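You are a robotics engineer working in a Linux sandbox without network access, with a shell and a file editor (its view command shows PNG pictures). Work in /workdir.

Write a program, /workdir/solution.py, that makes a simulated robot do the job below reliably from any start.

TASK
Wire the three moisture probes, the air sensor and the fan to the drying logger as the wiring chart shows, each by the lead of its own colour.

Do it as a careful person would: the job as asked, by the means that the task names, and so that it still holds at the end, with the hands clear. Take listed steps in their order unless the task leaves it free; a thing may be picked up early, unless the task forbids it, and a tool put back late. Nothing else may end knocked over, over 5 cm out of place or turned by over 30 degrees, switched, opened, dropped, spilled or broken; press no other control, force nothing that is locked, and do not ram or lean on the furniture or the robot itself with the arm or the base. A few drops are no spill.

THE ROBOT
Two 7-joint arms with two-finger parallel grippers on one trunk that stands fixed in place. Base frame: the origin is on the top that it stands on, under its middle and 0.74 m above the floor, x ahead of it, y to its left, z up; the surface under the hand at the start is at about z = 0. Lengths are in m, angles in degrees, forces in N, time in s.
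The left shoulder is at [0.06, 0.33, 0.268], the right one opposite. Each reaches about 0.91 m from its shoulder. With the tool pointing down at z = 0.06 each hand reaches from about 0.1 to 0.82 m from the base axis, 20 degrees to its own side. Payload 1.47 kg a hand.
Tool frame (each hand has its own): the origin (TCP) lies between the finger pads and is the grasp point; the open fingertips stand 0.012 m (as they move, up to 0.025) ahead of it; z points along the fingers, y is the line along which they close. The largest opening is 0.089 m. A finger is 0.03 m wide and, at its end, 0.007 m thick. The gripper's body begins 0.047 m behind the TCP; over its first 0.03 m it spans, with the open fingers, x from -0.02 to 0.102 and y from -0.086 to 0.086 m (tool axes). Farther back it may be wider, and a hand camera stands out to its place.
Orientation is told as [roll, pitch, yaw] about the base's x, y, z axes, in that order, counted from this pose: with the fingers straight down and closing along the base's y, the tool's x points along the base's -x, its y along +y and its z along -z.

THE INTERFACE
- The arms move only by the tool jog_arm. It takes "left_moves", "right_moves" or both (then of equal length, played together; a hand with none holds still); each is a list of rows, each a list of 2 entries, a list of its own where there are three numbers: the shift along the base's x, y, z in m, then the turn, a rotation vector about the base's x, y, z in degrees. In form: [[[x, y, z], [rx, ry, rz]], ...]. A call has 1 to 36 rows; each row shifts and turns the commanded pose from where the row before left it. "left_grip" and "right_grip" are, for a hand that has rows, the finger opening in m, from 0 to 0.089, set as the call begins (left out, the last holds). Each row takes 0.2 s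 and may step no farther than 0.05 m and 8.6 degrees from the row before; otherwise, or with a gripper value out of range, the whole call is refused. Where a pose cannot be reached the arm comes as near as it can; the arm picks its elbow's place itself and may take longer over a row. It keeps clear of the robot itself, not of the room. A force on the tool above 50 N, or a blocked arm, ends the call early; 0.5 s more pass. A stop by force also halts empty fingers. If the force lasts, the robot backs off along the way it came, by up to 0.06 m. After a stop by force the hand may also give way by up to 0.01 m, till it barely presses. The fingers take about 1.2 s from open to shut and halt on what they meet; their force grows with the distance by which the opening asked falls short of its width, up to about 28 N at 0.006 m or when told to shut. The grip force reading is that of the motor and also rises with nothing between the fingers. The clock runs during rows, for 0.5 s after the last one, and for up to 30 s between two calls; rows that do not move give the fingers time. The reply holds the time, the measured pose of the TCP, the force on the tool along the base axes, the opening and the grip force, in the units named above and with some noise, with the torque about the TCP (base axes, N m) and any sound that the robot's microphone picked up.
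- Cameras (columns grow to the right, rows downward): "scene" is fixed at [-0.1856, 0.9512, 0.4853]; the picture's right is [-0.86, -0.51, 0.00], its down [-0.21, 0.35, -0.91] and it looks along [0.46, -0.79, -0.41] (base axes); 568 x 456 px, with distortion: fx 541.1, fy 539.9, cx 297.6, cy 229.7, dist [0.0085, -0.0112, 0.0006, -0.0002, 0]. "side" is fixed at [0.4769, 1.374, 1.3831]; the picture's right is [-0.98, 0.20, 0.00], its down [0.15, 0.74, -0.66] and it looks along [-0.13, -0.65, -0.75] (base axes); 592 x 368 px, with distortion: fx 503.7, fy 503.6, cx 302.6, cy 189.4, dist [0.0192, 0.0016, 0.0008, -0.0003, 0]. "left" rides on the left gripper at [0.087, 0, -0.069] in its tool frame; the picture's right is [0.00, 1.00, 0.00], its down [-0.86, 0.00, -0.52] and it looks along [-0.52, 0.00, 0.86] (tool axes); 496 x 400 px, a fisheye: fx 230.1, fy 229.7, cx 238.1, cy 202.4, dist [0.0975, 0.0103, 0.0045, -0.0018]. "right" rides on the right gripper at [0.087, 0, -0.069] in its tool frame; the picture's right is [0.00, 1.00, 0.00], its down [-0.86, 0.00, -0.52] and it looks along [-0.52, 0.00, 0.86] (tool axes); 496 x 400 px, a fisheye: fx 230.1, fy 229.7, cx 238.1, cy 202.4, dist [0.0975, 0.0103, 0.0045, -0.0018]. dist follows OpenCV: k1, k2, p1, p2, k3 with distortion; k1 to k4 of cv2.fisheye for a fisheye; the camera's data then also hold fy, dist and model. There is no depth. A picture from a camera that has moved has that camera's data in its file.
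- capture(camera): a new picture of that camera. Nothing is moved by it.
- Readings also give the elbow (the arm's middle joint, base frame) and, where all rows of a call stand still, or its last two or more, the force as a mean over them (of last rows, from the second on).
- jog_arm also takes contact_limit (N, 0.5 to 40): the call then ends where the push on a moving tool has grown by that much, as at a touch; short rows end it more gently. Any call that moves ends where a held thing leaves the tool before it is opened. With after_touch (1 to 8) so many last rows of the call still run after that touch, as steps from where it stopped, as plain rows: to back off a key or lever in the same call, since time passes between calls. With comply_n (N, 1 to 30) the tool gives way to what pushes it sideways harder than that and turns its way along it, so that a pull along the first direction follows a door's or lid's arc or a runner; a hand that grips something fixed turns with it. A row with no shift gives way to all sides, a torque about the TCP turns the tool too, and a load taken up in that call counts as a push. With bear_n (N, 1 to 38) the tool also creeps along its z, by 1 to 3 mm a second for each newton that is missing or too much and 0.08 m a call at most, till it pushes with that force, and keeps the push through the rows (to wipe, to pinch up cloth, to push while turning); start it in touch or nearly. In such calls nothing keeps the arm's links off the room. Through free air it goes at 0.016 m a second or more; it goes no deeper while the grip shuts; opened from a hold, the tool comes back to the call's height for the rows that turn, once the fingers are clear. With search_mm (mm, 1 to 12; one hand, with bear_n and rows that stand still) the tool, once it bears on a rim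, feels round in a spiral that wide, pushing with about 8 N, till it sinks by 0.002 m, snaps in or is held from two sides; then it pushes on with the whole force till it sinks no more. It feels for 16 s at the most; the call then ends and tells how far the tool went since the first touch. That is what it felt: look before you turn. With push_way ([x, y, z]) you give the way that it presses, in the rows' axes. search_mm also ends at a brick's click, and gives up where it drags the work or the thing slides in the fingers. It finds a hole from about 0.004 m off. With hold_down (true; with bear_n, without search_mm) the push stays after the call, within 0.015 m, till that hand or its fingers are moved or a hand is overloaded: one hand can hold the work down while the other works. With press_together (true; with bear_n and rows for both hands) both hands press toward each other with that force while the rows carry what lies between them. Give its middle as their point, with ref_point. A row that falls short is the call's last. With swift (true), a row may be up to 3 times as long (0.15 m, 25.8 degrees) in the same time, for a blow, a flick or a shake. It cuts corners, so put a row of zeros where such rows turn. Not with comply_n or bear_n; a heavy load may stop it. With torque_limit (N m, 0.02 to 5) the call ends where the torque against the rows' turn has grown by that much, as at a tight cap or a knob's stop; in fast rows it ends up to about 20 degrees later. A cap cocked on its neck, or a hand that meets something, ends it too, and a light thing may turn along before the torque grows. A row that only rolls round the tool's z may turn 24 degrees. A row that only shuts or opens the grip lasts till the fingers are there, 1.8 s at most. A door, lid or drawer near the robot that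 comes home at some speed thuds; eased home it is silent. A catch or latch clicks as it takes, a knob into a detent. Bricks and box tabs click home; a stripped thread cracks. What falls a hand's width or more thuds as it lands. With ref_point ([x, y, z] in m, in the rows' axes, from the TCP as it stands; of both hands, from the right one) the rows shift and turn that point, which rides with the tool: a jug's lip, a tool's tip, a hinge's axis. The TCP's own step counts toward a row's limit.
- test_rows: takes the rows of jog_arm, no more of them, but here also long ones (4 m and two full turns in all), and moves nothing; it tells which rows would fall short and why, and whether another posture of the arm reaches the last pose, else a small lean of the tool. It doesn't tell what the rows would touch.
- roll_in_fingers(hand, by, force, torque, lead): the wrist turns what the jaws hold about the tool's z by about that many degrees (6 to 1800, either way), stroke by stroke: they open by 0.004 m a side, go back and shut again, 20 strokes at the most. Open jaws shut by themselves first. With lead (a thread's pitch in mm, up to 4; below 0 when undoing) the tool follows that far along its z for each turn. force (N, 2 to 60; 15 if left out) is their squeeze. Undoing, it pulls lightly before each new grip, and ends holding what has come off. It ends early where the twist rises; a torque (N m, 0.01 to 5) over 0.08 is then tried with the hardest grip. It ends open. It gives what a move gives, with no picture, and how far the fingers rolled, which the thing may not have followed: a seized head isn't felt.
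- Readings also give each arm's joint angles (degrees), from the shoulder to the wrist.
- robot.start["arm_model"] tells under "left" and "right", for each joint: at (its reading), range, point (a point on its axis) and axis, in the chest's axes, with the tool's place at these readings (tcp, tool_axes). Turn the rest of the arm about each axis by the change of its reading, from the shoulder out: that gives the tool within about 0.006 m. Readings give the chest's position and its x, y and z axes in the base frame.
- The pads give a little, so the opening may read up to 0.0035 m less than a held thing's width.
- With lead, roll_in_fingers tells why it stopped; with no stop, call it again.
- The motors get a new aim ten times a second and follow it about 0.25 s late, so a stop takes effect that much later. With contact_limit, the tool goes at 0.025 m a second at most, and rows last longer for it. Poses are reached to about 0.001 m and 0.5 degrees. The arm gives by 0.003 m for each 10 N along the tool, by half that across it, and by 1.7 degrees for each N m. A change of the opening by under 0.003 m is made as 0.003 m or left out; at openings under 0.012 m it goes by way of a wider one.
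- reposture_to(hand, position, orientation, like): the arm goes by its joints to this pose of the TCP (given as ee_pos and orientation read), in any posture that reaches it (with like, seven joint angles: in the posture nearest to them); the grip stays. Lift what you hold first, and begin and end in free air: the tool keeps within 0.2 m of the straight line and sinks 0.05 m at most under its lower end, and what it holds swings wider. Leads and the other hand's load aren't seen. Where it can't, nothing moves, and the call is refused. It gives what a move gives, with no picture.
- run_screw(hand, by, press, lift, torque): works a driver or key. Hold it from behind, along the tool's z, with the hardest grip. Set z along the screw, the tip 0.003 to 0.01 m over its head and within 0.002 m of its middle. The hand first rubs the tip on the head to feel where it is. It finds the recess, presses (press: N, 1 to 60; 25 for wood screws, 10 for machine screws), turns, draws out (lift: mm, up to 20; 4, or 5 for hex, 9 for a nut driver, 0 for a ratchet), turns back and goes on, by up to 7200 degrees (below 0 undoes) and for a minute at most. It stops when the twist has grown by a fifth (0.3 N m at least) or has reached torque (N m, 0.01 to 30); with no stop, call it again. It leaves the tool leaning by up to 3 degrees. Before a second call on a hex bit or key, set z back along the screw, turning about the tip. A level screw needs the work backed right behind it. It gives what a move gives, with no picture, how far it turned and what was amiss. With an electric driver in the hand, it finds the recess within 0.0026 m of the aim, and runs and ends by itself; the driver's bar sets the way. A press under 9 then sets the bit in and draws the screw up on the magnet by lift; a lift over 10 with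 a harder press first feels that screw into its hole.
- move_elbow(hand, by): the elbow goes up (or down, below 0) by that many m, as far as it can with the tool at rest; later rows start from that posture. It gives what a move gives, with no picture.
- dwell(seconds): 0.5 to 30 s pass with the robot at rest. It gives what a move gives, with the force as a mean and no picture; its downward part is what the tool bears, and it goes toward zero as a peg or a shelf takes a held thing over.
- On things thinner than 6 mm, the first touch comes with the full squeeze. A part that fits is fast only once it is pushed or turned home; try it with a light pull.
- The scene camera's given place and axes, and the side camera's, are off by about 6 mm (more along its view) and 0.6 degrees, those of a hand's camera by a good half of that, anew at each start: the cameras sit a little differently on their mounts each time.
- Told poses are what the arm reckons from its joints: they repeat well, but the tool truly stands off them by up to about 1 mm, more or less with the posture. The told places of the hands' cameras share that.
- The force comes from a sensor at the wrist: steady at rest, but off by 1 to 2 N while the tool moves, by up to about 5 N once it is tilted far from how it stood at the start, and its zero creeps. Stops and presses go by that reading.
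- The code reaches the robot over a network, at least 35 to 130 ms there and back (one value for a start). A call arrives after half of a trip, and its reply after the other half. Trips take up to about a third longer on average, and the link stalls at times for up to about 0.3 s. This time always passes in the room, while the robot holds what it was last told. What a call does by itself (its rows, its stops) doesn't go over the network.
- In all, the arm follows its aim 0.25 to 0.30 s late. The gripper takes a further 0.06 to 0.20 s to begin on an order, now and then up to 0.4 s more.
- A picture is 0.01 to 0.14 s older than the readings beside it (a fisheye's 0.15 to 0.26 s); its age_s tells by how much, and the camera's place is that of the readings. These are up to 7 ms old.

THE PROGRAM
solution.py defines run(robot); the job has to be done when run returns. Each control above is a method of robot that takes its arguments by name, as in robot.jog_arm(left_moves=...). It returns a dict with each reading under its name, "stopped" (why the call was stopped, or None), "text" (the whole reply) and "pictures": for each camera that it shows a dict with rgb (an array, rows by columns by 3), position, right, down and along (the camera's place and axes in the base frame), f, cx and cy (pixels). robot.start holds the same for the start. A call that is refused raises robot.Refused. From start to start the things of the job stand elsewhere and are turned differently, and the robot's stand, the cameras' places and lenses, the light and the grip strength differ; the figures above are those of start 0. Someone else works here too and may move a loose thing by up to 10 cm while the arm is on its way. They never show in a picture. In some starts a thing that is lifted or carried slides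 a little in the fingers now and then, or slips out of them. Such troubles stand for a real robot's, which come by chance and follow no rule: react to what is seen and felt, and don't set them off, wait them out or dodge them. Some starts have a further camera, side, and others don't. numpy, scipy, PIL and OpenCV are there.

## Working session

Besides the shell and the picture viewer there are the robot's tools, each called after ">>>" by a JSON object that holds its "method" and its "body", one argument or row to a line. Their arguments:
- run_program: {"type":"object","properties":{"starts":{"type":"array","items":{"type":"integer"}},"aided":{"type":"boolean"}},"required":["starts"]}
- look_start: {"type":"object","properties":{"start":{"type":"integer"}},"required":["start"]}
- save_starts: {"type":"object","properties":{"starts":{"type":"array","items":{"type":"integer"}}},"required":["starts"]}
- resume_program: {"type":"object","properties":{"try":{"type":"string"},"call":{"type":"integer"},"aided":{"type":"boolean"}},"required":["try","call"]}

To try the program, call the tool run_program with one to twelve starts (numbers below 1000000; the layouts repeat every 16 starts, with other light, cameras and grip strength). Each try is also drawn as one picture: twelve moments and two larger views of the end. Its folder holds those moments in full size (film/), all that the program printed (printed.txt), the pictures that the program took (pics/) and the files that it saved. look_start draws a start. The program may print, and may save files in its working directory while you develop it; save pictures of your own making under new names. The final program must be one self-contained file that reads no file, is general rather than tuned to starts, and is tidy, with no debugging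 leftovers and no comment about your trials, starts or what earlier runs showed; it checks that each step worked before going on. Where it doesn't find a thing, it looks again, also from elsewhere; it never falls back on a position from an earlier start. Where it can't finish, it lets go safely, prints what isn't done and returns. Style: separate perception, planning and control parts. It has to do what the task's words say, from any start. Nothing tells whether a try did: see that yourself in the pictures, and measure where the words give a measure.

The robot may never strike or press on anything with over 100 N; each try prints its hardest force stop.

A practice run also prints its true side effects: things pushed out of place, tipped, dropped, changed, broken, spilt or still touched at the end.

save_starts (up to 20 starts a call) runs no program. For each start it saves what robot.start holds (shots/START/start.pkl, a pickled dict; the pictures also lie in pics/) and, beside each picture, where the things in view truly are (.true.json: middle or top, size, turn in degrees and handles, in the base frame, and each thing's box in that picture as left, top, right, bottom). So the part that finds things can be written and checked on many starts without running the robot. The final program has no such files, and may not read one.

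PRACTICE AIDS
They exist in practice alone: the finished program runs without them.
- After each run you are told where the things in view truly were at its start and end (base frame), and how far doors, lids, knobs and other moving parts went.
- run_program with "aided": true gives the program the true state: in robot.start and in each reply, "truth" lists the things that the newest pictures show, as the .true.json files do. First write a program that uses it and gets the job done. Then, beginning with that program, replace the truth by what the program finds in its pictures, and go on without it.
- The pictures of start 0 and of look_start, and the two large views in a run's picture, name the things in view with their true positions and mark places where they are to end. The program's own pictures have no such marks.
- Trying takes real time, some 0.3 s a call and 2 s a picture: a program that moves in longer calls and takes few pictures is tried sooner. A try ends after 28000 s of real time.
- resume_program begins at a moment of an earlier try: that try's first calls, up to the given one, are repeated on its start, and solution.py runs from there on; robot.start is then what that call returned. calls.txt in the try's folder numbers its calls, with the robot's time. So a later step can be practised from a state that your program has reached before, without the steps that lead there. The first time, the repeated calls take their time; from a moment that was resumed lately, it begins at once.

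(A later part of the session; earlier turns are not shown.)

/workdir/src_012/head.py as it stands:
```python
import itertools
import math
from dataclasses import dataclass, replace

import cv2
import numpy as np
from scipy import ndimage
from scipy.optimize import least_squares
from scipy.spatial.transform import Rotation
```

View /workdir/tmp/m.png

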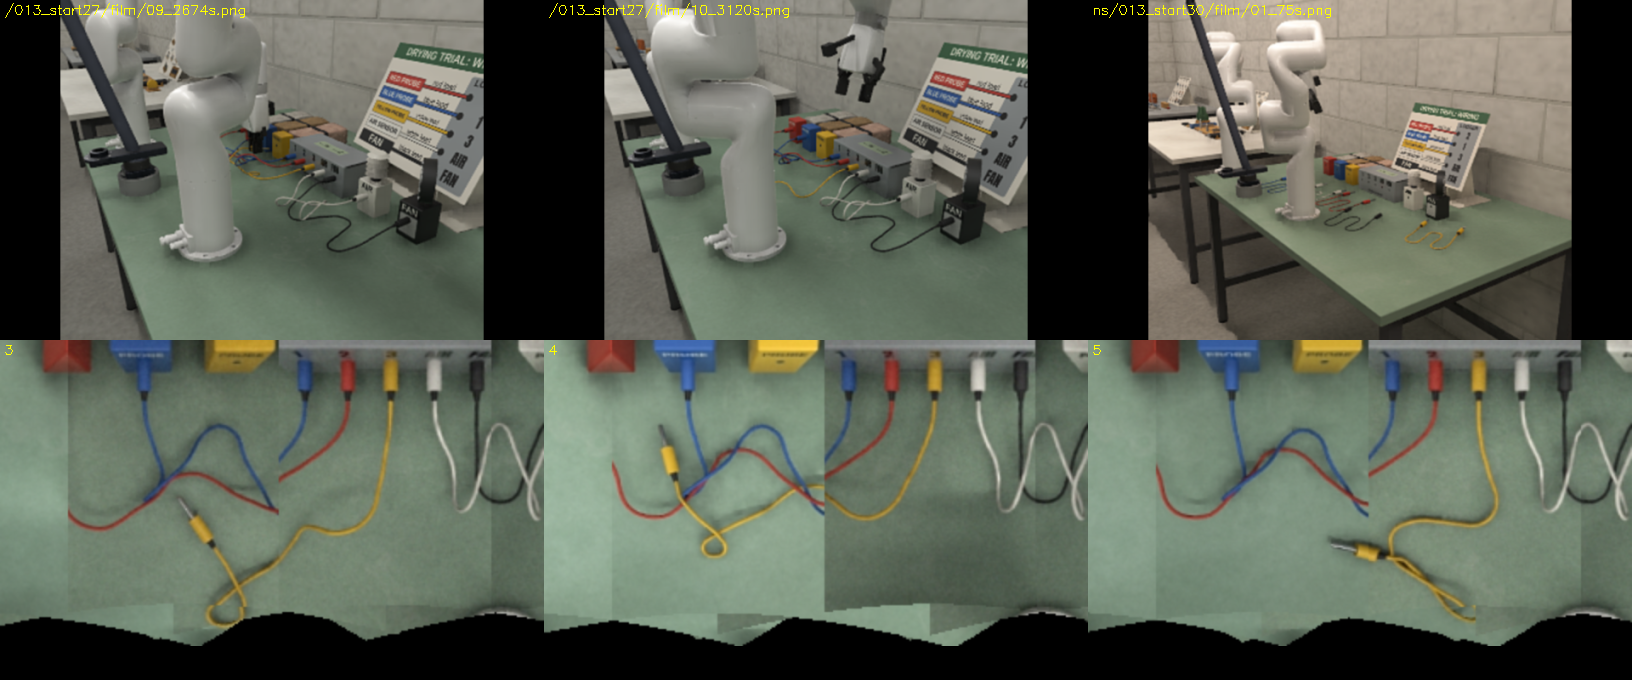

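```bash
cd /workdir && F() { sed 's/  */ /g; s/, /,/g; s/.contact_limit.: /L/; s/stopped in row \([0-9]*\) ([a-z]* hand): the force on the tool changed.*/STOP\1/; s/w 0.026//' | cut -c1-${1:-170}; }
for s in 25 27 30; do grep -n "under the fingers at the [a-z]* plug" runs/013_start$s/log.txt | cut -d: -f1 | while read n; do echo "-- $s"; sed -n "$((n-6)),$((n-2))p" runs/013_start$s/log.txt | grep -E "CLOSE|limit" | F 150; done; done | head -44; grep -l -i "pop" runs/*/printed.txt runs/*/log.txt runs/*/calls.txt 2>/dev/null | head -3; grep -h -i -o "heard[^]]*pop[^]]*" runs/*/printed.txt runs/*/log.txt | head -3
```

```text
-- 25
CLOSE black [ 0.3323 -0.0077 0.0073] 20.0 0.86 1
 jog r 412.3 [0.3216,-0.0117,0.04] [0.1,-22.1,19.7] F [-0.2,-0.6,0.2] w 0.0256 [35,7,11,149,-70,12,-85] {L3.0} STOP3
-- 25
CLOSE black [ 0.3308 -0.0077 0.0073] 20.0 0.93 1
 jog r 485.6 [0.3278,-0.0092,0.037] [0.0,0.1,20.1] F [0.3,0.1,-0.4]  [45,11,5,140,-2,29,-149] {L3.0} STOP3
-- 25
CLOSE yellow [ 0.2368 -0.0641 0.0073] -8.0 0.92 1
 jog l 1444.9 [0.2325,-0.0642,0.0379] [0.0,-0.1,-7.9] F [-0.1,-0.3,0.4]  [55,13,11,137,-5,30,-118] {L3.0} STOP3
-- 25
CLOSE red [0.2754 0.0574 0.0073] 92.0 0.99 1
 jog l 1742.2 [0.2759,0.0534,0.0445] [0.0,0.0,91.8] F [0.6,-0.9,0.1]  [97,34,-59,125,-136,-45,101] {L3.0} STOP3
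-- 25
CLOSE red [0.2914 0.0354 0.0073] 82.0 1.0 1
 jog l 1937.7 [0.2916,0.0312,0.0376] [-0.3,0.1,82.0] F [1.5,-1.3,1.0]  [89,36,-50,118,-140,-44,97] {L3.0} STOP3
-- 25
CLOSE red [0.2904 0.0354 0.0073] 84.0 0.98 1
 jog l 2025.9 [0.2906,0.0309,0.0356] [-0.4,0.1,83.8] F [1.6,-1.7,2.1] 5 [57,5,-5,148,0,26,-44] {L3.0} STOP3
-- 27
CLOSE yellow [ 0.2332 -0.4704 0.0073] -18.0 1.02 0
 jog r 1609.4 [0.2294,-0.4691,0.0382] [0.0,0.1,-18.0] F [0.7,0.2,0.8]  [-151,-12,103,151,-155,-29,-52] {L3.0} STOP3
-- 27
CLOSE yellow [ 0.2622 -0.0569 0.0073] 42.0 0.8 2
 jog l 3267.2 [0.2604,-0.0612,0.0385] [0.0,0.1,42.0] F [0.7,0.8,0.9] 9 [53,14,10,135,-4,31,-72] {L3.0} STOP3
-- 30
CLOSE white [ 0.291 -0.2207 0.0073] 10.0 1.01 2
 jog r 875.6 [0.2872,-0.2207,0.0393] [0.3,-0.2,9.9] F [-1.0,-0.1,1.3] w 0.0259 [-14,-24,51,171,39,31,170] {L3.0} STOP3
runs/004_start1/printed.txt
heard: pop'
heard: pop'
heard: pop'
```

```bash
cd /workdir && cat closeups.py | head -30; grep -n " 220[0-9]\.\| 2186\." runs/013_start27/calls.txt | cut -c1-110
```

```text
import sys,re,glob,cv2,numpy as np,montage
# close-up crops of the grasps whose story matches a pattern
ims=[];lab=[]
for d in sorted(glob.glob('runs/'+sys.argv[1]+'*')):
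    pics=[f for f in sorted(glob.glob(d+'/pics/*.png'),key=lambda f:int(f.split('/')[-1].split('_')[0])) if '/000_' not in f]
    T=open(d+'/log.txt').read()
    for blk in T.split('\nMOVE ')[1:]:
        blk=blk.split('\nSURVEY')[0]
        m=re.search(r'LOOK (\d+) .*\n(?:.*\n)*?CLOSE (\w+) \[.*\] (\S+) (\S+) (\d)',blk)
        if not m:continue
        kind=blk.split()[1];why=re.search(r'PRINT Trying again: (.*)',blk);why=why.group(1) if why else 'ok'
        s='%s %s %s c%s %s'%(kind,m.group(2),m.group(4),m.group(5),why)
        if re.search(sys.argv[2],s):
            im=cv2.imread(pics[int(m.group(1))-1]);ims.append(np.clip(im[70:250,150:330]*1.3,0,255).astype(np.uint8));lab.append(d[-2:]+' '+blk.split()[0].split('.')[0]+' '+s[:2]+' '+m.group(2)[:3]+m.group(4)+' c'+m.group(5)+' '+why.replace('there is ','').replace('something ','')[:7])
print(len(ims));montage.montage(ims[:40],'tmp/m.png',8,1.35,lab)
1089:1089 2186.4 s jog_arm
1092:1092 2200.7 s jog_arm
1093:1093 2202.4 s jog_arm
1094:1094 2204.7 s jog_arm
1095:1095 2208.2 s jog_arm
1096:1096 2209.7 s jog_arm
```

```bash
cd /workdir && wc -l src/*.py && cat src/head.py && cat src/plan.py
```

```text
  279 src/arm.py
   67 src/dev.py
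   11 src/head.py
  209 src/job.py
  177 src/kinem.py
  269 src/plan.py
  165 src/see1.py
  120 src/see2.py
  122 src/see3.py
  121 src/see4.py
 1540 total
import itertools
import math
from contextlib import suppress
from dataclasses import dataclass, replace

import cv2
import numpy as np
from scipy import ndimage
from scipy.optimize import least_squares
from scipy.spatial.transform import Rotation



# ----------------------------------------------------------------------------
# Planning: the hand's shape and its paths
# ----------------------------------------------------------------------------
FINGERTIP, FINGER_HALF_WIDTH = 0.025, 0.015
FINGER_GAP = 0.004  # from the fingers' front edge to the front of the plug's body
LEANS = (0.0, 14.0, 22.0, 30.0)
OPENING = 0.026
HOVER, TRAVEL_HEIGHT, HANG_HEIGHT = 0.12, 0.22, 0.68
COLUMN_LANE = 0.27  # base x at which a hand passes the columns and has room to turn
STAND_OFF = 0.02  # of a pin's tip from its socket
LEAD_REACH = 0.33  # how far apart a lead's plugs may be without drawing on it


def hand_outline():
    """Points on the slightly open hand, in the tool frame."""
    half = OPENING / 2
    blocks = [((-0.015, 0.015), half + 0.008, (0.0, 0.024)), ((-0.015, 0.015), half + 0.035, (-0.045, -0.015)),
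              ((-0.022, 0.022), 0.06, (-0.077, -0.047)), ((-0.037, 0.037), 0.06, (-0.17, -0.12, -0.077)),
              ((-0.056, -0.033), 0.03, (-0.118, -0.082)), ((0.05, 0.08, 0.112), 0.04, (-0.10, -0.066))]
    return np.array([(x, y, z) for xs, side, zs in blocks for x in xs for z in zs for y in np.linspace(-side, side, 7)])


HAND = hand_outline()


def hand_clear(bench, poses, plugs=True, margin=0.003):
    return not bench.occupied(np.array([pose.place(HAND) for pose in poses]), margin, plugs).any()


def finger_front(lean):
    return FINGERTIP * math.sin(math.radians(lean)) + FINGER_HALF_WIDTH * math.cos(math.radians(lean))


def hand_on_plug(centre, yaw, lean):
    """The tool's pose round a level plug, as it takes one that lies on the table with 1 mm to spare."""
    drop = FINGERTIP * math.cos(math.radians(lean)) + FINGER_HALF_WIDTH * math.sin(math.radians(lean))
    along = BODY_LENGTH / 2 - FINGER_GAP - finger_front(lean)
    return tool_pose(centre + along * heading(yaw) + (drop + 0.001 - BODY_RADIUS) * UP, yaw, lean)


def hand_at_socket(row, socket, depth, lean):
    """The tool's pose when the tip of the held plug is `depth` inside the socket."""
    return hand_on_plug(socket.mouth + (depth - PIN_LENGTH[socket.lead] - BODY_LENGTH / 2) * row.ahead, row.yaw, lean)


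def hand_behind_plug(row, socket, lean):
    """The pose of hand_at_socket for no depth, lowered till the fingers' front corners meet the back of the body."""
    corner = 2 * FINGER_HALF_WIDTH * math.sin(math.radians(lean)) + 0.001 - BODY_RADIUS
    return hand_at_socket(row, socket, 0.0, lean).shifted(-max(0.0, corner + 0.002) * UP)


def least_lean(bench, plug=None, socket=None, short_by=0.0):
    """The smallest lean at which the hand has room at the plug and at the socket."""
    for lean in LEANS:
        if plug and not hand_clear(bench, [hand_on_plug(plug.centre, plug.yaw, lean)]):
            continue
        if socket and not hand_clear(bench, [hand_at_socket(bench.row, socket, PIN_LENGTH[socket.lead] - short_by, lean)], plugs=False):
            continue
        return lean
    return None


def round_columns(start, end):
    """Corners from one pose to another that keep the hand's camera off the arms' columns."""
    if abs(start.p[1] - end.p[1]) < 0.08:
        return [start, end]
    detour = [pose.shifted([COLUMN_LANE - pose.p[0], 0.0, 0.0]) for pose in (start, end) if pose.p[0] < COLUMN_LANE - 0.02]
    return [start, *detour, end]


def level_carry(bench, start, end):
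    """Corners from a grasp to above an end pose: low on a short way, and on a long one with the cable lifted."""
    for height in (HOVER, TRAVEL_HEIGHT)[int(np.linalg.norm((end.p - start.p)[:2]) > 0.14):]:
        corners = [start.raised_to(HOVER), *round_columns(start.raised_to(height), end.at_height(height)), end.at_height(HOVER)]
        if hand_clear(bench, subdivide(corners, 0.02)):
            return corners
    return None


def hanging_carry(bench, start, landing, end, lean):
    """Corners that lift a whole lead, lay its other plug at `landing` and come down above an end pose."""
    row = bench.row
    (ahead, left, _), (to_ahead, to_left, _) = row.local([start.p, landing])
    stages = [(np.clip(ahead - 0.03, -0.16, -0.1), left, 0.30, lean), (-0.13, left, HANG_HEIGHT, 60.0),
              (to_ahead + 0.04, to_left, HANG_HEIGHT, 60.0), (to_ahead + 0.04, to_left, 0.55, 45.0),
              (to_ahead - 0.08, to_left, 0.40, 20.0)]
    corners = [start.at_height(HOVER), *(tool_pose(row.point(*stage[:3]), row.yaw, stage[3]) for stage in stages), end.at_height(HOVER)]
    return corners if hand_clear(bench, subdivide(corners)) else None


# ----------------------------------------------------------------------------
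# Planning: what to do next
# ----------------------------------------------------------------------------
@dataclass(eq=False)
class Move:
    """One grasp and what follows it."""
    kind: str  # "plug in", "shift" (a plug to a clear place), "tow" (by the cable) or "press" (a plug home)
    colour: str
    grasp: Pose
    lean: float
    path: list  # corners from above the grasp to where the hand's work begins
    cost: float
    plug: Plug = None
    socket: Socket = None
    arm: object = None


class Planner:
    """Weighs every move that the table allows. `tried` holds the moves that did not seat a plug."""

    def __init__(self, table, arms, tried):
        self.table, self.bench, self.row = table, table.bench, table.bench.row
        self.arms, self.tried = arms, tried

    def seated(self, colour):
        return [socket for socket in self.bench.ends(colour) if socket.state != "empty"]

    def loose(self, colour):
        return self.table.plugs.get(colour, [])[:2 - len(self.seated(colour))]

    def clear_places(self, near, anchors=(), leaving=None, beside=0.0):
        """The best few places for a plug: free, near a point, in a hand's room and within the lead's reach of the anchors."""
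        places, litter = self.table.litter(leaving)
        ahead = self.row.local(places)[:, 0]
        cost = 15.0 * litter + 1.5 * np.linalg.norm(places - near, axis=1) + 4.0 * np.abs(ahead + 0.125)
        cost[(ahead > -0.095) | (ahead < -0.21)] = np.inf
        for anchor in anchors:
            cost[(np.linalg.norm(places - anchor, axis=1) > LEAD_REACH) | (np.abs((places - anchor) @ self.row.left) < beside)] = np.inf
        for column in self.bench.columns:
            cost += 8.0 * np.clip(0.27 - np.linalg.norm(places[:, :2] - column[:2], axis=1), 0.0, None)
        best = []
        while len(best) < 3 and np.isfinite(cost.min()):
            best.append((places[cost.argmin()], cost.min()))
            cost[np.linalg.norm(places - best[-1][0], axis=1) < 0.08] = np.inf
        return best

    def burial(self, colour, earlier):
        """How hard a lead would be to take up once the earlier ones are plugged in."""
        def covers(other, plug):
            mouths = [socket.mouth for socket in self.bench.ends(other)]
            low, high = sorted(map(self.bench.left_of, mouths))
            return (int(low - 0.02 < self.bench.left_of(plug.centre) < high + 0.02)
                    + sum(np.linalg.norm(mouth - plug.centre) < 0.09 for mouth in mouths))

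        depths = [plug.clutter + sum(covers(other, plug) for other in earlier) for plug in self.loose(colour)] or [len(earlier) / 2]
        return 0.5 * sum(depths) + 2.0 * min(depths)

    def urgencies(self):
        """For each open lead, what it costs to take it first. One that is half plugged in goes before all others."""
        costs = {}
        for order in itertools.permutations(self.bench.open_leads()):
            cost = sum(self.burial(colour, order[:k]) for k, colour in enumerate(order))
            costs[order[0]] = min(cost, costs.get(order[0], np.inf))
        return {colour: -6.0 if self.seated(colour) else cost - min(costs.values()) for colour, cost in costs.items()}

    def plug_ins(self, plug):
        partners = [other for other in self.loose(plug.colour) if other is not plug]
        for socket, far_socket in itertools.permutations(self.bench.ends(plug.colour)):
            lean = least_lean(self.bench, plug, socket)
            if socket.state != "empty" or lean is None:
                continue
            grasp, ready = hand_on_plug(plug.centre, plug.yaw, lean), hand_at_socket(self.row, socket, -STAND_OFF, lean)
            way = np.linalg.norm(socket.mouth - plug.centre)
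            ways = []
            if far_socket.state != "empty":
                ways.append((level_carry(self.bench, grasp, ready), 0.0))
            elif partners and np.linalg.norm(partners[0].centre - socket.mouth) < LEAD_REACH:
                hemmed_in = partners[0].clutter + 2 * (least_lean(self.bench, partners[0]) is None)
                ways.append((level_carry(self.bench, grasp, ready), 0.7 * hemmed_in + way + np.linalg.norm(far_socket.mouth - partners[0].centre)))
            if far_socket.state == "empty":
                for landing, litter in self.clear_places(far_socket.mouth, [socket.mouth], plug.colour, 0.09):
                    ways.append((hanging_carry(self.bench, grasp, landing, ready, lean), 0.5 + 0.5 * litter))
            for path, cost in ways:
                if path:
                    yield Move("plug in", plug.colour, grasp, lean, path + [ready], cost + 0.3 * way + lean / 100 + plug.clutter, plug, socket)

    def layings(self, colour, start, lean):
        """Ways from a pose to lay a held plug on a clear place, near by or near its socket: (corners, cost)."""
        target = min((socket.mouth for socket in self.bench.ends(colour) if socket.state == "empty"),
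                     key=lambda mouth: np.linalg.norm(mouth - start.p))
        anchors = [socket.mouth for socket in self.seated(colour)]
        for near in (start.p * [1, 1, 0], target):
            for place, litter in self.clear_places(near, anchors):
                down = hand_on_plug(place, self.row.yaw, lean)
                path = level_carry(self.bench, start, down)
                if path and hand_clear(self.bench, [down]):
                    yield path + [down], 0.5 * litter + 2.0 * np.linalg.norm(place - target)

    def laying_places(self, arm, move):
        """Where an arm can lay the plug that it holds, the best place first."""
        options = [(cost + arm.chain.track([arm.aim] + subdivide([arm.aim, *path], 0.06, 12.0), arm.joints[None])[1], path[-1])
                   for path, cost in self.layings(move.colour, arm.aim, move.lean)]
        return [place for cost, place in sorted(options, key=lambda option: option[0]) if np.isfinite(cost)]

    def shifts(self, plug):
        lean = least_lean(self.bench, plug)
        if lean is not None:
            grasp = hand_on_plug(plug.centre, plug.yaw, lean)
            for path, cost in self.layings(plug.colour, grasp, lean):
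                yield Move("shift", plug.colour, grasp, lean, path, 2.2 + cost + 4.0 * (plug.clutter == COVERED), plug)

    def tows(self, colour):
        plugs, anchors = self.loose(colour), [socket.mouth for socket in self.seated(colour)]
        options = []
        for spot, yaw in self.table.cable_spots(colour):
            if plugs:
                hanging = min(np.linalg.norm(plug.centre - spot) for plug in plugs) + 0.05
                cost = 6.0 * abs(hanging - 0.12)
            else:
                hanging, cost = 0.22, -self.row.local(spot)[0]
            cost += sum(8.0 * max(0.0, 0.2 - np.linalg.norm(anchor - spot)) for anchor in anchors)
            for facing in (yaw, yaw + 180.0):
                grasp = tool_pose([spot[0], spot[1], FINGERTIP + 0.0005], facing)
                if hanging > 0.085 and hand_clear(self.bench, [grasp]):
                    options.append((cost + abs(wrap(facing - self.row.yaw)) / 120, grasp, min(hanging, 0.24)))
        chosen = []
        for cost, grasp, hanging in sorted(options, key=lambda option: option[0]):
            if len(chosen) < 6 and all(np.linalg.norm(grasp.p - other.p) > 0.025 for other in chosen):
                chosen.append(grasp)
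                for place, litter in self.clear_places(grasp.p, anchors, colour)[:2]:
                    over, behind = (Pose(place + along * self.row.ahead, grasp.R) for along in (0.03, -0.06))
                    path = [pose.at_height(height) for pose, height in
                            ((grasp, hanging + 0.07), (over, hanging + 0.07), (over, hanging + 0.03), (behind, 0.04))]
                    if hand_clear(self.bench, subdivide(path)):
                        yield Move("tow", colour, grasp, 0.0, path, 6.0 + cost + 0.3 * litter)

    def presses(self, socket):
        lean = least_lean(self.bench, socket=socket, short_by=BODY_LENGTH - FINGER_GAP)
        if lean is not None:
            behind = hand_behind_plug(self.row, socket, lean).shifted(-BODY_LENGTH * self.row.ahead)
            yield Move("press", socket.lead, behind, lean, [behind.at_height(HOVER), behind], 0.0, socket=socket)

    def moves(self, colour):
        for socket in self.bench.ends(colour):
            if socket.state == "partly":
                yield from self.presses(socket)
        for plug in self.loose(colour):
            if plug.clutter != COVERED:
                yield from self.plug_ins(plug)
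            yield from self.shifts(plug)
        if len(self.seated(colour)) < 2:
            yield from self.tows(colour)

    def cost_with(self, move, arm):
        """A move's cost with one arm, short of the arm's postures."""
        across = max(-arm.outward * pose.p[1] for pose in move.path)
        cost = move.cost + (max(0.0, across) / 0.25) ** 2 if across < 0.36 else np.inf
        for old in self.tried:
            if (old.kind, old.colour) == (move.kind, move.colour):
                same_arm, same_place = old.arm is arm, np.linalg.norm(old.grasp.p - move.grasp.p) < 0.02
                cost += 0.3 + 0.6 * (same_arm and old.socket is move.socket) + same_place * (2.5 if same_arm else 1.5)
        return cost

    def best_move(self):
        options = []
        for colour, urgency in self.urgencies().items():
            options += [(urgency + self.cost_with(move, arm), move, arm) for move in self.moves(colour) for arm in self.arms]
        best, least, weighed = None, np.inf, 0
        for cost, move, arm in sorted(options, key=lambda option: option[0]):
            if cost + 0.3 >= least or (best and weighed >= 14):
                break
            weighed += 1
            hover = move.grasp.at_height(HOVER)
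            cost += arm.chain.route([hover] + subdivide([hover, move.grasp, *move.path], 0.06, 12.0))[1]
            if cost < least:
                best, least = replace(move, arm=arm), cost
        return best
```

```bash
cd /workdir && cat src/arm.py
```

```text
# ----------------------------------------------------------------------------
# Control: the arms
# ----------------------------------------------------------------------------
STILL = [[0.0, 0.0, 0.0], [0.0, 0.0, 0.0]]
FULLY_OPEN = 0.089
PLUG_WIDTHS, CABLE_WIDTHS = (0.012, 0.0156), (0.0015, 0.006)


class Setback(Exception):
    """A step did not work; the job looks again and goes on from what it finds."""


class Snag(Setback):
    """What the hand carries is caught on something."""


class Rig:
    """The link to the robot: keeps the newest readings and the sounds heard."""

    def __init__(self, robot):
        self.robot, self.reading, self.sounds = robot, robot.start, []

    def call(self, control, **arguments):
        try:
            self.reading = getattr(self.robot, control)(**arguments)
        except self.robot.Refused as refusal:
            raise Setback(f"{control} was refused: {refusal}") from refusal
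        self.sounds += [line for line in self.reading["text"].splitlines() if line.startswith("heard")]
        return self.reading["stopped"]


class Arm:
    def __init__(self, rig, side):
        self.rig, self.side = rig, side
        self.chain = Chain(rig.robot.start, side)
        self.outward = np.sign(self.chain.shoulder[1])
        self.mount = np.zeros(6)
        self.aim = self.pose

    def read(self, name):
        return np.array(self.rig.reading[f"{self.side}_{name}"], float)

    @property
    def pose(self):
        return Pose(self.read("ee_pos"), from_angles(*self.read("orientation")))

    @property
    def joints(self):
        return np.radians(self.read("joint angles"))

    @property
    def width(self):
        return float(self.read("width"))

    @property
    def holds_something(self):
        return CABLE_WIDTHS[0] < self.width < OPENING - 0.002

    @property
    def force(self):
        return self.read("mean force" if f"{self.side}_mean force" in self.rig.reading else "force")

    @property
    def shortfall(self):
        return np.linalg.norm(self.pose.p - self.aim.p)

    def jog(self, *corners, grip=None, rest=0, limit=None, step=0.04):
        """Straight legs through the corners, then `rest` still rows. Tells whether a touch ended it."""
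        poses = [self.aim] + subdivide([self.aim, *corners], step)
        rows = [[(b.p - a.p).tolist(), turn_between(a.R, b.R).tolist()] for a, b in zip(poses, poses[1:])]
        rows += [STILL] * rest
        options = {} if limit is None else {"contact_limit": limit}
        if grip is not None:
            options[f"{self.side}_grip"] = grip
        for first in range(0, len(rows), 36):
            if self.rig.call("jog_arm", **{f"{self.side}_moves": rows[first:first + 36]}, **options):
                self.aim = self.pose
                return True
        self.aim = poses[-1]
        return False

    def reposture(self, pose, joints):
        stopped = self.rig.call("reposture_to", hand=self.side, position=pose.p.tolist(),
                                orientation=to_angles(pose.R).tolist(), like=np.degrees(joints).tolist())
        self.aim = self.pose if stopped else pose
        if stopped:
            raise Setback(f"the {self.side} arm was stopped: {stopped}")

    def swing(self, pose, joints, halvings=2):
        """To a quite different posture, high in free air; by way of the postures in between where it is too far at once."""
        try:
            self.reposture(pose, joints)
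        except Setback:
            between = (self.joints + joints) / 2
            (p,), (R,), _, _ = self.chain.forward(between[None])
            if not halvings or self.rig.reading["stopped"] or p[2] < 0.3 or p[0] > 0.55:
                raise
            self.swing(Pose(p, R), between, halvings - 1)
            self.swing(pose, joints, halvings - 1)

    def glide(self, poses, run):
        """Along planned poses by the joints, in as few strides as keep the tool on the path."""
        here = 0
        while here < len(poses) - 1:
            for there in range(len(poses) - 1, here, -1):
                passed = self.chain.forward(np.linspace(run[here], run[there], there - here + 1))[0]
                if np.abs(passed - [pose.p for pose in poses[here:there + 1]]).max() < 0.015:
                    break
            self.reposture(poses[there], run[there])
            here = there

    def creep(self, corners, limit):
        """Through the corners, slowly and feeling for a snag."""
        poses = [self.aim] + subdivide([self.aim, *corners])
        run = self.chain.track(poses, self.joints[None])[0]
        for here in range(0, len(poses) - 1, 4):
            there = min(here + 4, len(poses) - 1)
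            if self.jog(*poses[here + 1:there + 1], limit=limit):
                raise Snag(f"the {self.side} hand was held up: {self.rig.reading['stopped']}")
            if run is not None and (np.abs(self.joints - run[there]).max() > 0.35 or self.shortfall > 0.004):
                with suppress(Setback):
                    self.reposture(poses[there], run[there])
            self.check_arrival(0.02)

    def check_arrival(self, tolerance=0.004):
        if self.shortfall > tolerance:
            self.aim = self.pose
            raise Setback(f"the {self.side} arm fell short")

    def settle(self, pose):
        """Exactly to a pose nearby in free air, and at rest."""
        self.aim = self.pose
        self.jog(pose, rest=3)
        self.check_arrival()

    def travel(self, pose, *onward):
        """Empty-handed over the devices to a pose, in a posture that can go on through the onward corners."""
        if self.aim.p[2] < TRAVEL_HEIGHT - 0.005:
            self.jog(self.aim.at_height(TRAVEL_HEIGHT))
        above = pose.raised_to(TRAVEL_HEIGHT)
        later = subdivide([above, pose, *onward], 0.06, 12.0)
        way = [self.aim] + subdivide(round_columns(self.aim, above))
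        run, cost = self.chain.track(way + later, self.joints[None])
        if cost > 0.8:
            leave, arrive = (Pose(np.array([COLUMN_LANE, end.p[1], 0.33]), end.R) for end in (self.aim, above))
            fresh_way = [arrive] + subdivide([arrive, above])
            fresh_run, fresh_cost = self.chain.route(fresh_way + later)
            if fresh_cost < cost - 0.4:
                self.jog(leave)
                self.swing(arrive, fresh_run[0])
                way, run = fresh_way, fresh_run
        if run is None:
            raise Setback(f"the {self.side} arm cannot get there")
        self.glide(way, run)
        self.jog(pose, rest=2)

    def touch_down(self, pose):
        """Down to where the fingertips meet the table under a grasp pose, and 1 mm up. Tells how much higher that is."""
        if not self.jog(pose.shifted(0.008 * UP), limit=3.0):
            self.check_arrival()
            self.jog(pose.shifted(-0.005 * UP), limit=3.0, step=0.002)
        self.jog(self.aim.shifted(0.001 * UP), rest=1)
        return self.pose.p[2] - pose.p[2]

    def grip(self, narrowest, widest):
        self.jog(grip=0.0, rest=5)
        width = self.width
        if not narrowest < width < widest:
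            self.jog(grip=OPENING, rest=4)
            raise Setback(f"the {self.side} fingers closed to {1000 * width:.1f} mm")

    def let_go(self):
        """Takes the load off, opens and rises."""
        self.jog(self.pose, rest=1)
        self.jog(grip=OPENING, rest=4)
        self.jog(self.aim.raised_to(HOVER))
        self.jog(self.aim.raised_to(TRAVEL_HEIGHT), grip=FULLY_OPEN, rest=2)


# ----------------------------------------------------------------------------
# Control: a plug into its socket
# ----------------------------------------------------------------------------
POKES = [(0, 0), (0, 2), (0, -2), (2, 0), (-2, 0), (0, 4), (2, 2), (-2, 2), (0, -4), (2, -2), (-2, -2), (0, 6)]  # mm left, up
ENTRY_PUSH, GRIP_PUSH, FIRM_PUSH = 15.0, 24.0, 42.0  # N: to enter, with the fingers on the body, and from behind it


class Insertion:
    """Feels a plug into its socket and keeps the socket's state. `at_mouth` is the tool's pose with the pin's tip at the mouth."""

    def __init__(self, arm, row, socket, at_mouth):
        self.arm, self.row, self.socket, self.at_mouth = arm, row, socket, at_mouth
        self.pin = PIN_LENGTH[socket.lead]
        self.sounds_before = len(arm.rig.sounds)
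        self.take_zero()

    def take_zero(self):
        self.zero_force, self.zero_torque = self.arm.force, self.arm.read("torque")

    @property
    def depth(self):
        return (self.arm.pose.p - self.at_mouth.p) @ self.row.ahead

    @property
    def load(self):
        return (self.zero_force - self.arm.force) @ self.row.ahead

    @property
    def snapped(self):
        return any("snap" in sound for sound in self.arm.rig.sounds[self.sounds_before:])

    def at_depth(self, depth):
        return self.arm.pose.shifted((depth - self.depth) * self.row.ahead)

    def enter(self):
        """Pokes round the expected place till the pin's tip goes in."""
        arm, ahead, entered = self.arm, self.row.ahead, 0.4 * self.pin
        for left, up in POKES:
            spot = self.at_mouth.shifted((left * self.row.left + up * UP) / 1000)
            if arm.jog(spot.shifted(-0.005 * ahead), limit=4.0, step=0.004, rest=3):
                break
            self.take_zero()
            arm.jog(spot.shifted(entered * ahead), limit=4.0, step=0.001)
            if arm.width < PLUG_WIDTHS[0]:
                break
            self.push(ENTRY_PUSH, entered)
            if self.depth > entered or self.snapped:
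                return
            arm.jog(self.at_depth(-0.005))
        arm.jog(self.at_depth(-STAND_OFF))
        raise Setback(f"the {self.socket.lead} plug did not find its socket")

    def push(self, most_force, most_depth):
        """Pushes straight in, giving way sideways, till the plug snaps home or a limit is reached."""
        arm, ahead = self.arm, self.row.ahead
        arm.jog(rest=3)
        for _ in range(60):
            if self.snapped:
                arm.jog(arm.aim.shifted(0.0015 * ahead), rest=3)
            if self.snapped or self.load > most_force or self.depth > most_depth:
                return
            pose, force = arm.pose, arm.force - self.zero_force
            sideways = force + self.load * ahead
            lever = pose.p - self.socket.mouth - 0.3 * self.pin * ahead
            moment = arm.read("torque") - self.zero_torque + np.cross(lever, force)
            turn = 1.5 * (moment - (moment @ ahead) * ahead) + 0.5 * turn_between(pose.R, self.at_mouth.R)
            advance = min(0.002, 0.0005 + 0.00025 * (most_force - self.load)) * (np.linalg.norm(sideways) < 1.5)
            shift = advance * ahead + 0.00035 * sideways + np.cross(np.radians(turn), lever)
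            if arm.jog(Pose(arm.aim.p + shift, turned(turn) @ arm.aim.R), rest=3):
                return

    def push_from_behind(self):
        """With the fingers round the cable, pushes on the back of the plug's body."""
        arm, butting = self.arm, self.pin - BODY_LENGTH + FINGER_GAP
        arm.jog(grip=0.0095, rest=6)
        self.take_zero()
        arm.jog(self.at_depth(butting), limit=4.0, step=0.0015)
        self.push(FIRM_PUSH, butting + 0.004)
        if self.snapped or (self.load > GRIP_PUSH and self.depth > butting - 0.0005):
            self.socket.state = "home"
        elif self.load < 4.0:
            self.socket.state = "empty"
        arm.jog(self.at_depth(self.depth - 0.002))

    def seat(self, behind):
        """The held plug from in front of the socket to home. `behind` stands for at_mouth where the grip is too weak for that."""
        arm = self.arm
        self.enter()
        self.socket.state = "partly"
        self.push(GRIP_PUSH, self.pin + 0.0025)
        arm.jog(arm.pose, rest=1)
        arm.jog(grip=OPENING, rest=4)
        if self.snapped:
            self.socket.state = "home"
            return
        self.at_mouth = behind
        arm.jog(self.at_depth(-BODY_LENGTH), behind.shifted(-BODY_LENGTH * self.row.ahead), limit=4.0)
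        self.push_from_behind()
```

```bash
cd /workdir && cat src/job.py && cat src/dev.py && cat build.sh
```

```text
# ----------------------------------------------------------------------------
# The job
# ----------------------------------------------------------------------------
MOST_MOVES = 40
SURVEY_SHIFTS = ((0.0, 0.0), (0.04, 0.1), (-0.07, -0.1))  # ahead, left: other places to look from


class Job:
    def __init__(self, robot):
        self.rig = Rig(robot)
        self.arms = [Arm(self.rig, side) for side in ("left", "right")]
        self.at_work = sorted(self.arms, key=lambda arm: -arm.outward * arm.aim.p[1])
        self.bench, self.table, self.tried = None, None, []

    # Looking

    def park(self, but=None):
        for arm in [arm for arm in self.at_work if arm is not but]:
            arm.travel(tool_pose([COLUMN_LANE, 0.82 * arm.outward, 0.26], 10.0 * arm.outward))
        self.at_work = [but] if but else []

    def look(self, arm):
        picture = self.rig.robot.capture(camera=arm.side)["pictures"][arm.side]
        return View(picture, arm.side, arm.width, arm.mount)

    def look_from(self, stations):
        """Views from those of the (arm, pose) stations that can be reached."""
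        views = []
        for arm in sorted(self.arms, key=lambda arm: arm not in self.at_work):
            poses = [pose for owner, pose in stations if owner is arm]
            while poses:
                poses.sort(key=lambda pose: -np.linalg.norm(pose.p - arm.aim.p))
                pose = poses.pop()
                try:
                    self.park(but=arm)
                    arm.travel(pose)
                    views.append(self.look(arm))
                except Setback as setback:
                    print(f"A view is left out: {setback}.")
        return views

    def station(self, ahead, left, height, lean):
        """A pose to look from, with the arm that is best placed for it."""
        pose = tool_pose(self.bench.row.point(ahead, left, height), self.bench.row.yaw, lean)
        return max(self.arms, key=lambda arm: arm.outward * pose.p[1] + 0.24 * (arm in self.at_work)), pose

    def find_sockets(self):
        views = []
        for _, shift in SURVEY_SHIFTS:
            views += self.look_from([(arm, tool_pose([0.30, arm.outward * y + shift / 2, TRAVEL_HEIGHT], 0.0, 20.0))
                                     for arm in self.arms for y in (0.6, 0.4, 0.2, 0.0)])
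            holes = locate_holes(views)[0]
            if len(holes) < 3:
                continue
            row, stations = fit_row(holes)[0], []
            for arm in self.arms:
                outward = arm.outward * row.local(holes)[:, 1]
                inner, outer = max(outward.min(), -0.15), max(outward.max() + 0.06, 0.0)
                for k, place in enumerate(np.linspace(inner, outer, max(3, round((outer - inner) / 0.12)))):
                    stations.append((arm, tool_pose(row.point(-0.1, arm.outward * place - shift / 2, 0.14), row.yaw + 18.0 * (-1) ** k, 20.0)))
            views += self.look_from(stations)
            holes, mounts = locate_holes(views)
            row = fit_row(holes)[0]
            sockets = name_sockets(views, row, holes)
            if sockets_complete(sockets):
                for arm in self.arms:
                    arm.mount = mounts.get(arm.side, arm.mount)
                self.bench = Bench(row, sockets, [arm.chain.shoulder for arm in self.arms])
                return
        raise Setback("the sockets were not all found")

    def read_wiring(self):
        bench = self.bench
        for ahead, left in itertools.product((-0.03, -0.09), (-0.16, -0.06, -0.26, 0.06, 0.18)):
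            for view in self.look_from([self.station(ahead, bench.middle + left, 0.34, 50.0)]):
                wiring = read_chart(view, bench.row, bench.logger)
                if wiring:
                    for socket in bench.sockets:
                        socket.lead = socket.device
                    for colour, socket in wiring.items():
                        socket.lead = colour
                    return
        raise Setback("the wiring chart could not be read")

    def survey(self, ahead, left):
        """Looks over the whole table, and checks on the plugs that are in."""
        bench = self.bench
        pictures = [Shares(view) for view in self.look_from(
            [self.station(ahead - 0.02, bench.middle + left + offset, 0.24, -15.0) for offset in (-0.5, -0.25, 0.0, 0.25, 0.5)])]
        for socket in [socket for socket in bench.sockets if socket.state != "empty"]:
            seen = seating(nearest_picture(pictures, socket.mouth), bench.row, socket)
            if seen != "home":
                for view in self.look_from([self.station(-0.02, bench.left_of(socket.mouth), TRAVEL_HEIGHT, -15.0)]):
                    seen = seating(Shares(view), bench.row, socket)
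            if seen != "home":
                socket.state = seen
        self.table = Table(bench, pictures)

    # Handling

    def take_plug(self, move):
        """Looks at the plug from close by and grips it. Tells how much higher than planned the hand holds it."""
        arm = move.arm
        plug = fit_plug(Shares(self.look(arm)), move.colour, move.plug.centre, 10, move.plug.yaw + np.arange(-16, 17, 8))
        grasp = hand_on_plug(plug.centre, plug.yaw, move.lean)
        if plug.score < LEAST_SCORE or not hand_clear(self.bench, [grasp], margin=0.0):
            raise Setback(f"the {move.colour} plug is not where it was seen")
        arm.settle(grasp.at_height(HOVER))
        higher = arm.touch_down(grasp)
        if higher > 0.008:
            raise Setback(f"something lies under the fingers at the {move.colour} plug")
        arm.grip(PLUG_WIDTHS[0], 0.02)
        return higher

    def lay(self, arm, down):
        """Carries what the hand holds to a place on the table."""
        arm.creep(level_carry(self.bench, arm.aim, down) or [arm.aim.raised_to(TRAVEL_HEIGHT), down.at_height(TRAVEL_HEIGHT)], 5.0)
        arm.touch_down(down)

    def plug_in(self, move):
        arm, row = move.arm, self.bench.row
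        higher = self.take_plug(move)
        if higher > 0.0025 or arm.width > PLUG_WIDTHS[1]:
            raise Setback(f"the {move.colour} plug is not held squarely")
        arm.creep([arm.aim.at_height(HOVER), *move.path[1:]], 5.0)
        at_mouth = hand_at_socket(row, move.socket, 0.0, move.lean).shifted(higher * UP)
        arm.settle(at_mouth.shifted(-STAND_OFF * row.ahead))
        Insertion(arm, row, move.socket, at_mouth).seat(hand_behind_plug(row, move.socket, move.lean))

    def shift(self, move):
        self.take_plug(move)
        self.lay(move.arm, move.path[-1])

    def tow(self, move):
        arm = move.arm
        arm.settle(move.grasp.at_height(HOVER))
        if arm.touch_down(move.grasp) > 0.003:
            raise Setback(f"something lies under the fingers at the {move.colour} cable")
        arm.grip(*CABLE_WIDTHS)
        arm.creep(move.path, 4.0)

    def press(self, move):
        arm, row = move.arm, self.bench.row
        if arm.jog(move.grasp, limit=3.0, rest=3):
            raise Setback(f"something is in the way behind the {move.colour} plug")
        arm.check_arrival()
        Insertion(arm, row, move.socket, hand_behind_plug(row, move.socket, move.lean)).push_from_behind()

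    def put_down(self, move, snagged):
        """Lays what the hand holds on the table: on a clear place, else right below or where it came from."""
        arm = move.arm
        if move.plug and not snagged:
            for place in Planner(self.table, self.arms, self.tried).laying_places(arm, move)[:2]:
                with suppress(Setback):
                    return self.lay(arm, place)
        below = tool_pose([*arm.aim.p[:2], move.grasp.p[2]], to_angles(arm.aim.R)[2], move.lean)
        for place in (below, below.shifted(-0.06 * self.bench.row.ahead), move.grasp):
            with suppress(Setback):
                if hand_clear(self.bench, subdivide([arm.aim, place.at_height(arm.aim.p[2]), place]), margin=0.0):
                    arm.jog(place.at_height(arm.aim.p[2]), limit=5.0)
                    if arm.touch_down(place) < 0.04:
                        return

    def perform(self, move):
        arm = move.arm
        try:
            self.park(but=arm)
            arm.jog(grip=OPENING, rest=1)
            arm.travel(move.grasp.at_height(HOVER), move.grasp, *move.path)
            {"plug in": self.plug_in, "shift": self.shift, "tow": self.tow, "press": self.press}[move.kind](move)
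        except Setback as setback:
            print(f"Trying again: {setback}.")
            if arm.holds_something and (move.socket is None or move.socket.state == "empty"):
                self.put_down(move, isinstance(setback, Snag))
        if move.socket is None or move.socket.state != "home":
            self.tried.append(move)
        arm.let_go()

    def wire(self):
        self.park()
        self.find_sockets()
        self.read_wiring()
        in_vain = 0
        for _ in range(MOST_MOVES):
            self.survey(*SURVEY_SHIFTS[in_vain])
            if not self.bench.open_leads():
                return
            move = Planner(self.table, self.arms, self.tried).best_move()
            in_vain = 0 if move else in_vain + 1
            if in_vain == len(SURVEY_SHIFTS):
                raise Setback("no way was found to take hold of the remaining leads")
            if move:
                self.perform(move)


def run(robot):
    job = Job(robot)
    try:
        job.wire()
    except Setback as setback:
        print(f"Giving up: {setback}.")
    try:
        job.park()
    except Setback as setback:
        print(f"The hands are not parked: {setback}.")
    undone = job.bench.open_leads() if job.bench and job.table else COLOURS
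    print(f"Not wired: the {', '.join(undone)} lead(s)." if undone else "All five leads are plugged in as the chart shows.")


_LOG = open("log.txt", "w")
def log(*a):
    _LOG.write(" ".join(str(x) for x in a) + "\n"); _LOG.flush()
np.set_printoptions(suppress=True, precision=4, linewidth=200)
_call = Rig.call
_N = [0]
def _logged(self, control, **arguments):
    try:
        out = _call(self, control, **arguments)
    except Setback as e:
        log("   REFUSED", e, np.round(arguments.get("position", 0), 3), np.round(arguments.get("like", 0))); raise
    r = self.reading; _N[0] += 1
    h = arguments.get("hand") or ("left" if "left_moves" in arguments else "right")
    extra = {k: v for k, v in arguments.items() if k in ("contact_limit", "left_grip", "right_grip", "bear_n", "search_mm")}
    log("   ", control[:3], h[0], r["time"], r[h + "_ee_pos"], r[h + "_orientation"], "F", r.get(h + "_mean force", r[h + "_force"]), "w", r[h + "_width"],
        np.round(r[h + "_joint angles"]).astype(int).tolist(), extra or "", (r["stopped"] or "")[:110], [l for l in r["text"].split("\n") if l.startswith("heard") or "short" in l] or "")
    return out
Rig.call = _logged

import pickle, time as _time, traceback
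def _wrap(cls, name, after=None, before=None):
    f = getattr(cls, name) if isinstance(cls, type) else cls[name]
    def g(*a, **k):
        if before: before(*a, **k)
        out = f(*a, **k)
        if after: after(out, *a, **k)
        return out
    if isinstance(cls, type): setattr(cls, name, g)
    else: cls[name] = g
def print(*a): log("PRINT", *a)
_V = []
def _looked(v, job, arm):
    _V.append(v); log("LOOK", len(_V), arm.side, job.rig.reading["time"], arm.pose.p)
_wrap(Job, "look", _looked)
def _sockets(out, job):
    log("SOCKETS", [(s.device[:3], (s.mouth * 1000).round(1).tolist()) for s in job.bench.sockets], {a.side: np.r_[a.mount[:3] * 1000, a.mount[3:]].round(2).tolist() for a in job.arms})
_wrap(Job, "find_sockets", _sockets)
def _wiring(out, job):
    log("WIRING", [s.lead for s in job.bench.sockets]); pickle.dump(dict(row=(job.bench.row.origin, job.bench.row.yaw), sockets=[vars(s) for s in job.bench.sockets], mounts={a.side: a.mount for a in job.arms}), open("bench.pkl", "wb"))
_wrap(Job, "read_wiring", _wiring)
_S = [0]
def _survey(out, job, *a):
    _S[0] += 1
    log("SURVEY", _S[0], job.rig.reading["time"], "".join(s.state[0] for s in job.bench.sockets), {c: [(p.centre[:2].round(3).tolist(), round(p.yaw), round(float(p.score), 2), p.clutter) for p in ps] for c, ps in job.table.plugs.items()})
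    t = job.table; best = np.full(t.points.shape[:2], 9.0); im = np.zeros(t.points.shape, np.float32)
    for sh in t.pictures:
        rgb, ok = sh.view.sample(t.points); d = np.where(ok, np.abs(t.points[..., 1] - sh.view.place[1]), 9); k = d < best; im[k] = rgb[k]; best[k] = d[k]
    cv2.imwrite("map%02d.png" % _S[0], np.clip(im * 1.25, 0, 255).astype(np.uint8)[::-1, ::-1, ::-1])
_wrap(Job, "survey", _survey)
def _move(job, m):
    log("MOVE", job.rig.reading["time"], m.kind, m.colour, m.arm.side, "lean", m.lean, "at", m.grasp.p, "to", m.socket and (m.socket.device, m.socket.mouth), "hang" if max(c.p[2] for c in m.path) > 0.6 else "", m.path[3].p if max(c.p[2] for c in m.path) > 0.6 else m.path[-1].p)
_wrap(Job, "perform", before=_move)
_wrap(globals(), "protrusion", lambda out, sh, row, s: log("PROT", s.lead, s.device, out and round(out * 1000, 1)))
_wrap(Job, "take_plug", lambda out, job, m: log("TAKEN", round(out * 1000, 2), m.arm.width))
def _fit(out, sh, *a):
    if sh.view.place[2] < 0.22: log("CLOSE", out.colour, out.centre, round(out.yaw, 1), round(out.score, 2), clutter_at(sh, out))
_wrap(globals(), "fit_plug", _fit)
_wrap(Insertion, "enter", lambda out, i: log("ENTERED", i.socket.lead, round(i.depth * 1000, 1)))
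_wrap(Insertion, "push", lambda out, i, *a: log("PUSHED" if a[0] > 20 else "POKED", i.socket.lead, i.snapped, a, round(i.depth * 1000, 1), (i.arm.force - i.zero_force).round(1)))
_run = run
def run(robot):
    import builtins
    try: _run(robot)
    except Exception: log(traceback.format_exc()); builtins.print(traceback.format_exc()[-400:])
    log("CPU", _time.process_time())
#!/bin/bash
# ./build.sh [dev] [extra.py]
cd /workdir
cat src/{head,kinem,see1,see2,see3,see4,plan,arm,job}.py > solution.py
[ "$1" = dev ] && cat src/dev.py >> solution.py
[ -n "$2" ] && cat "$2" >> solution.py
python3 -c "import ast;ast.parse(open('solution.py').read())" && wc -l solution.py
```

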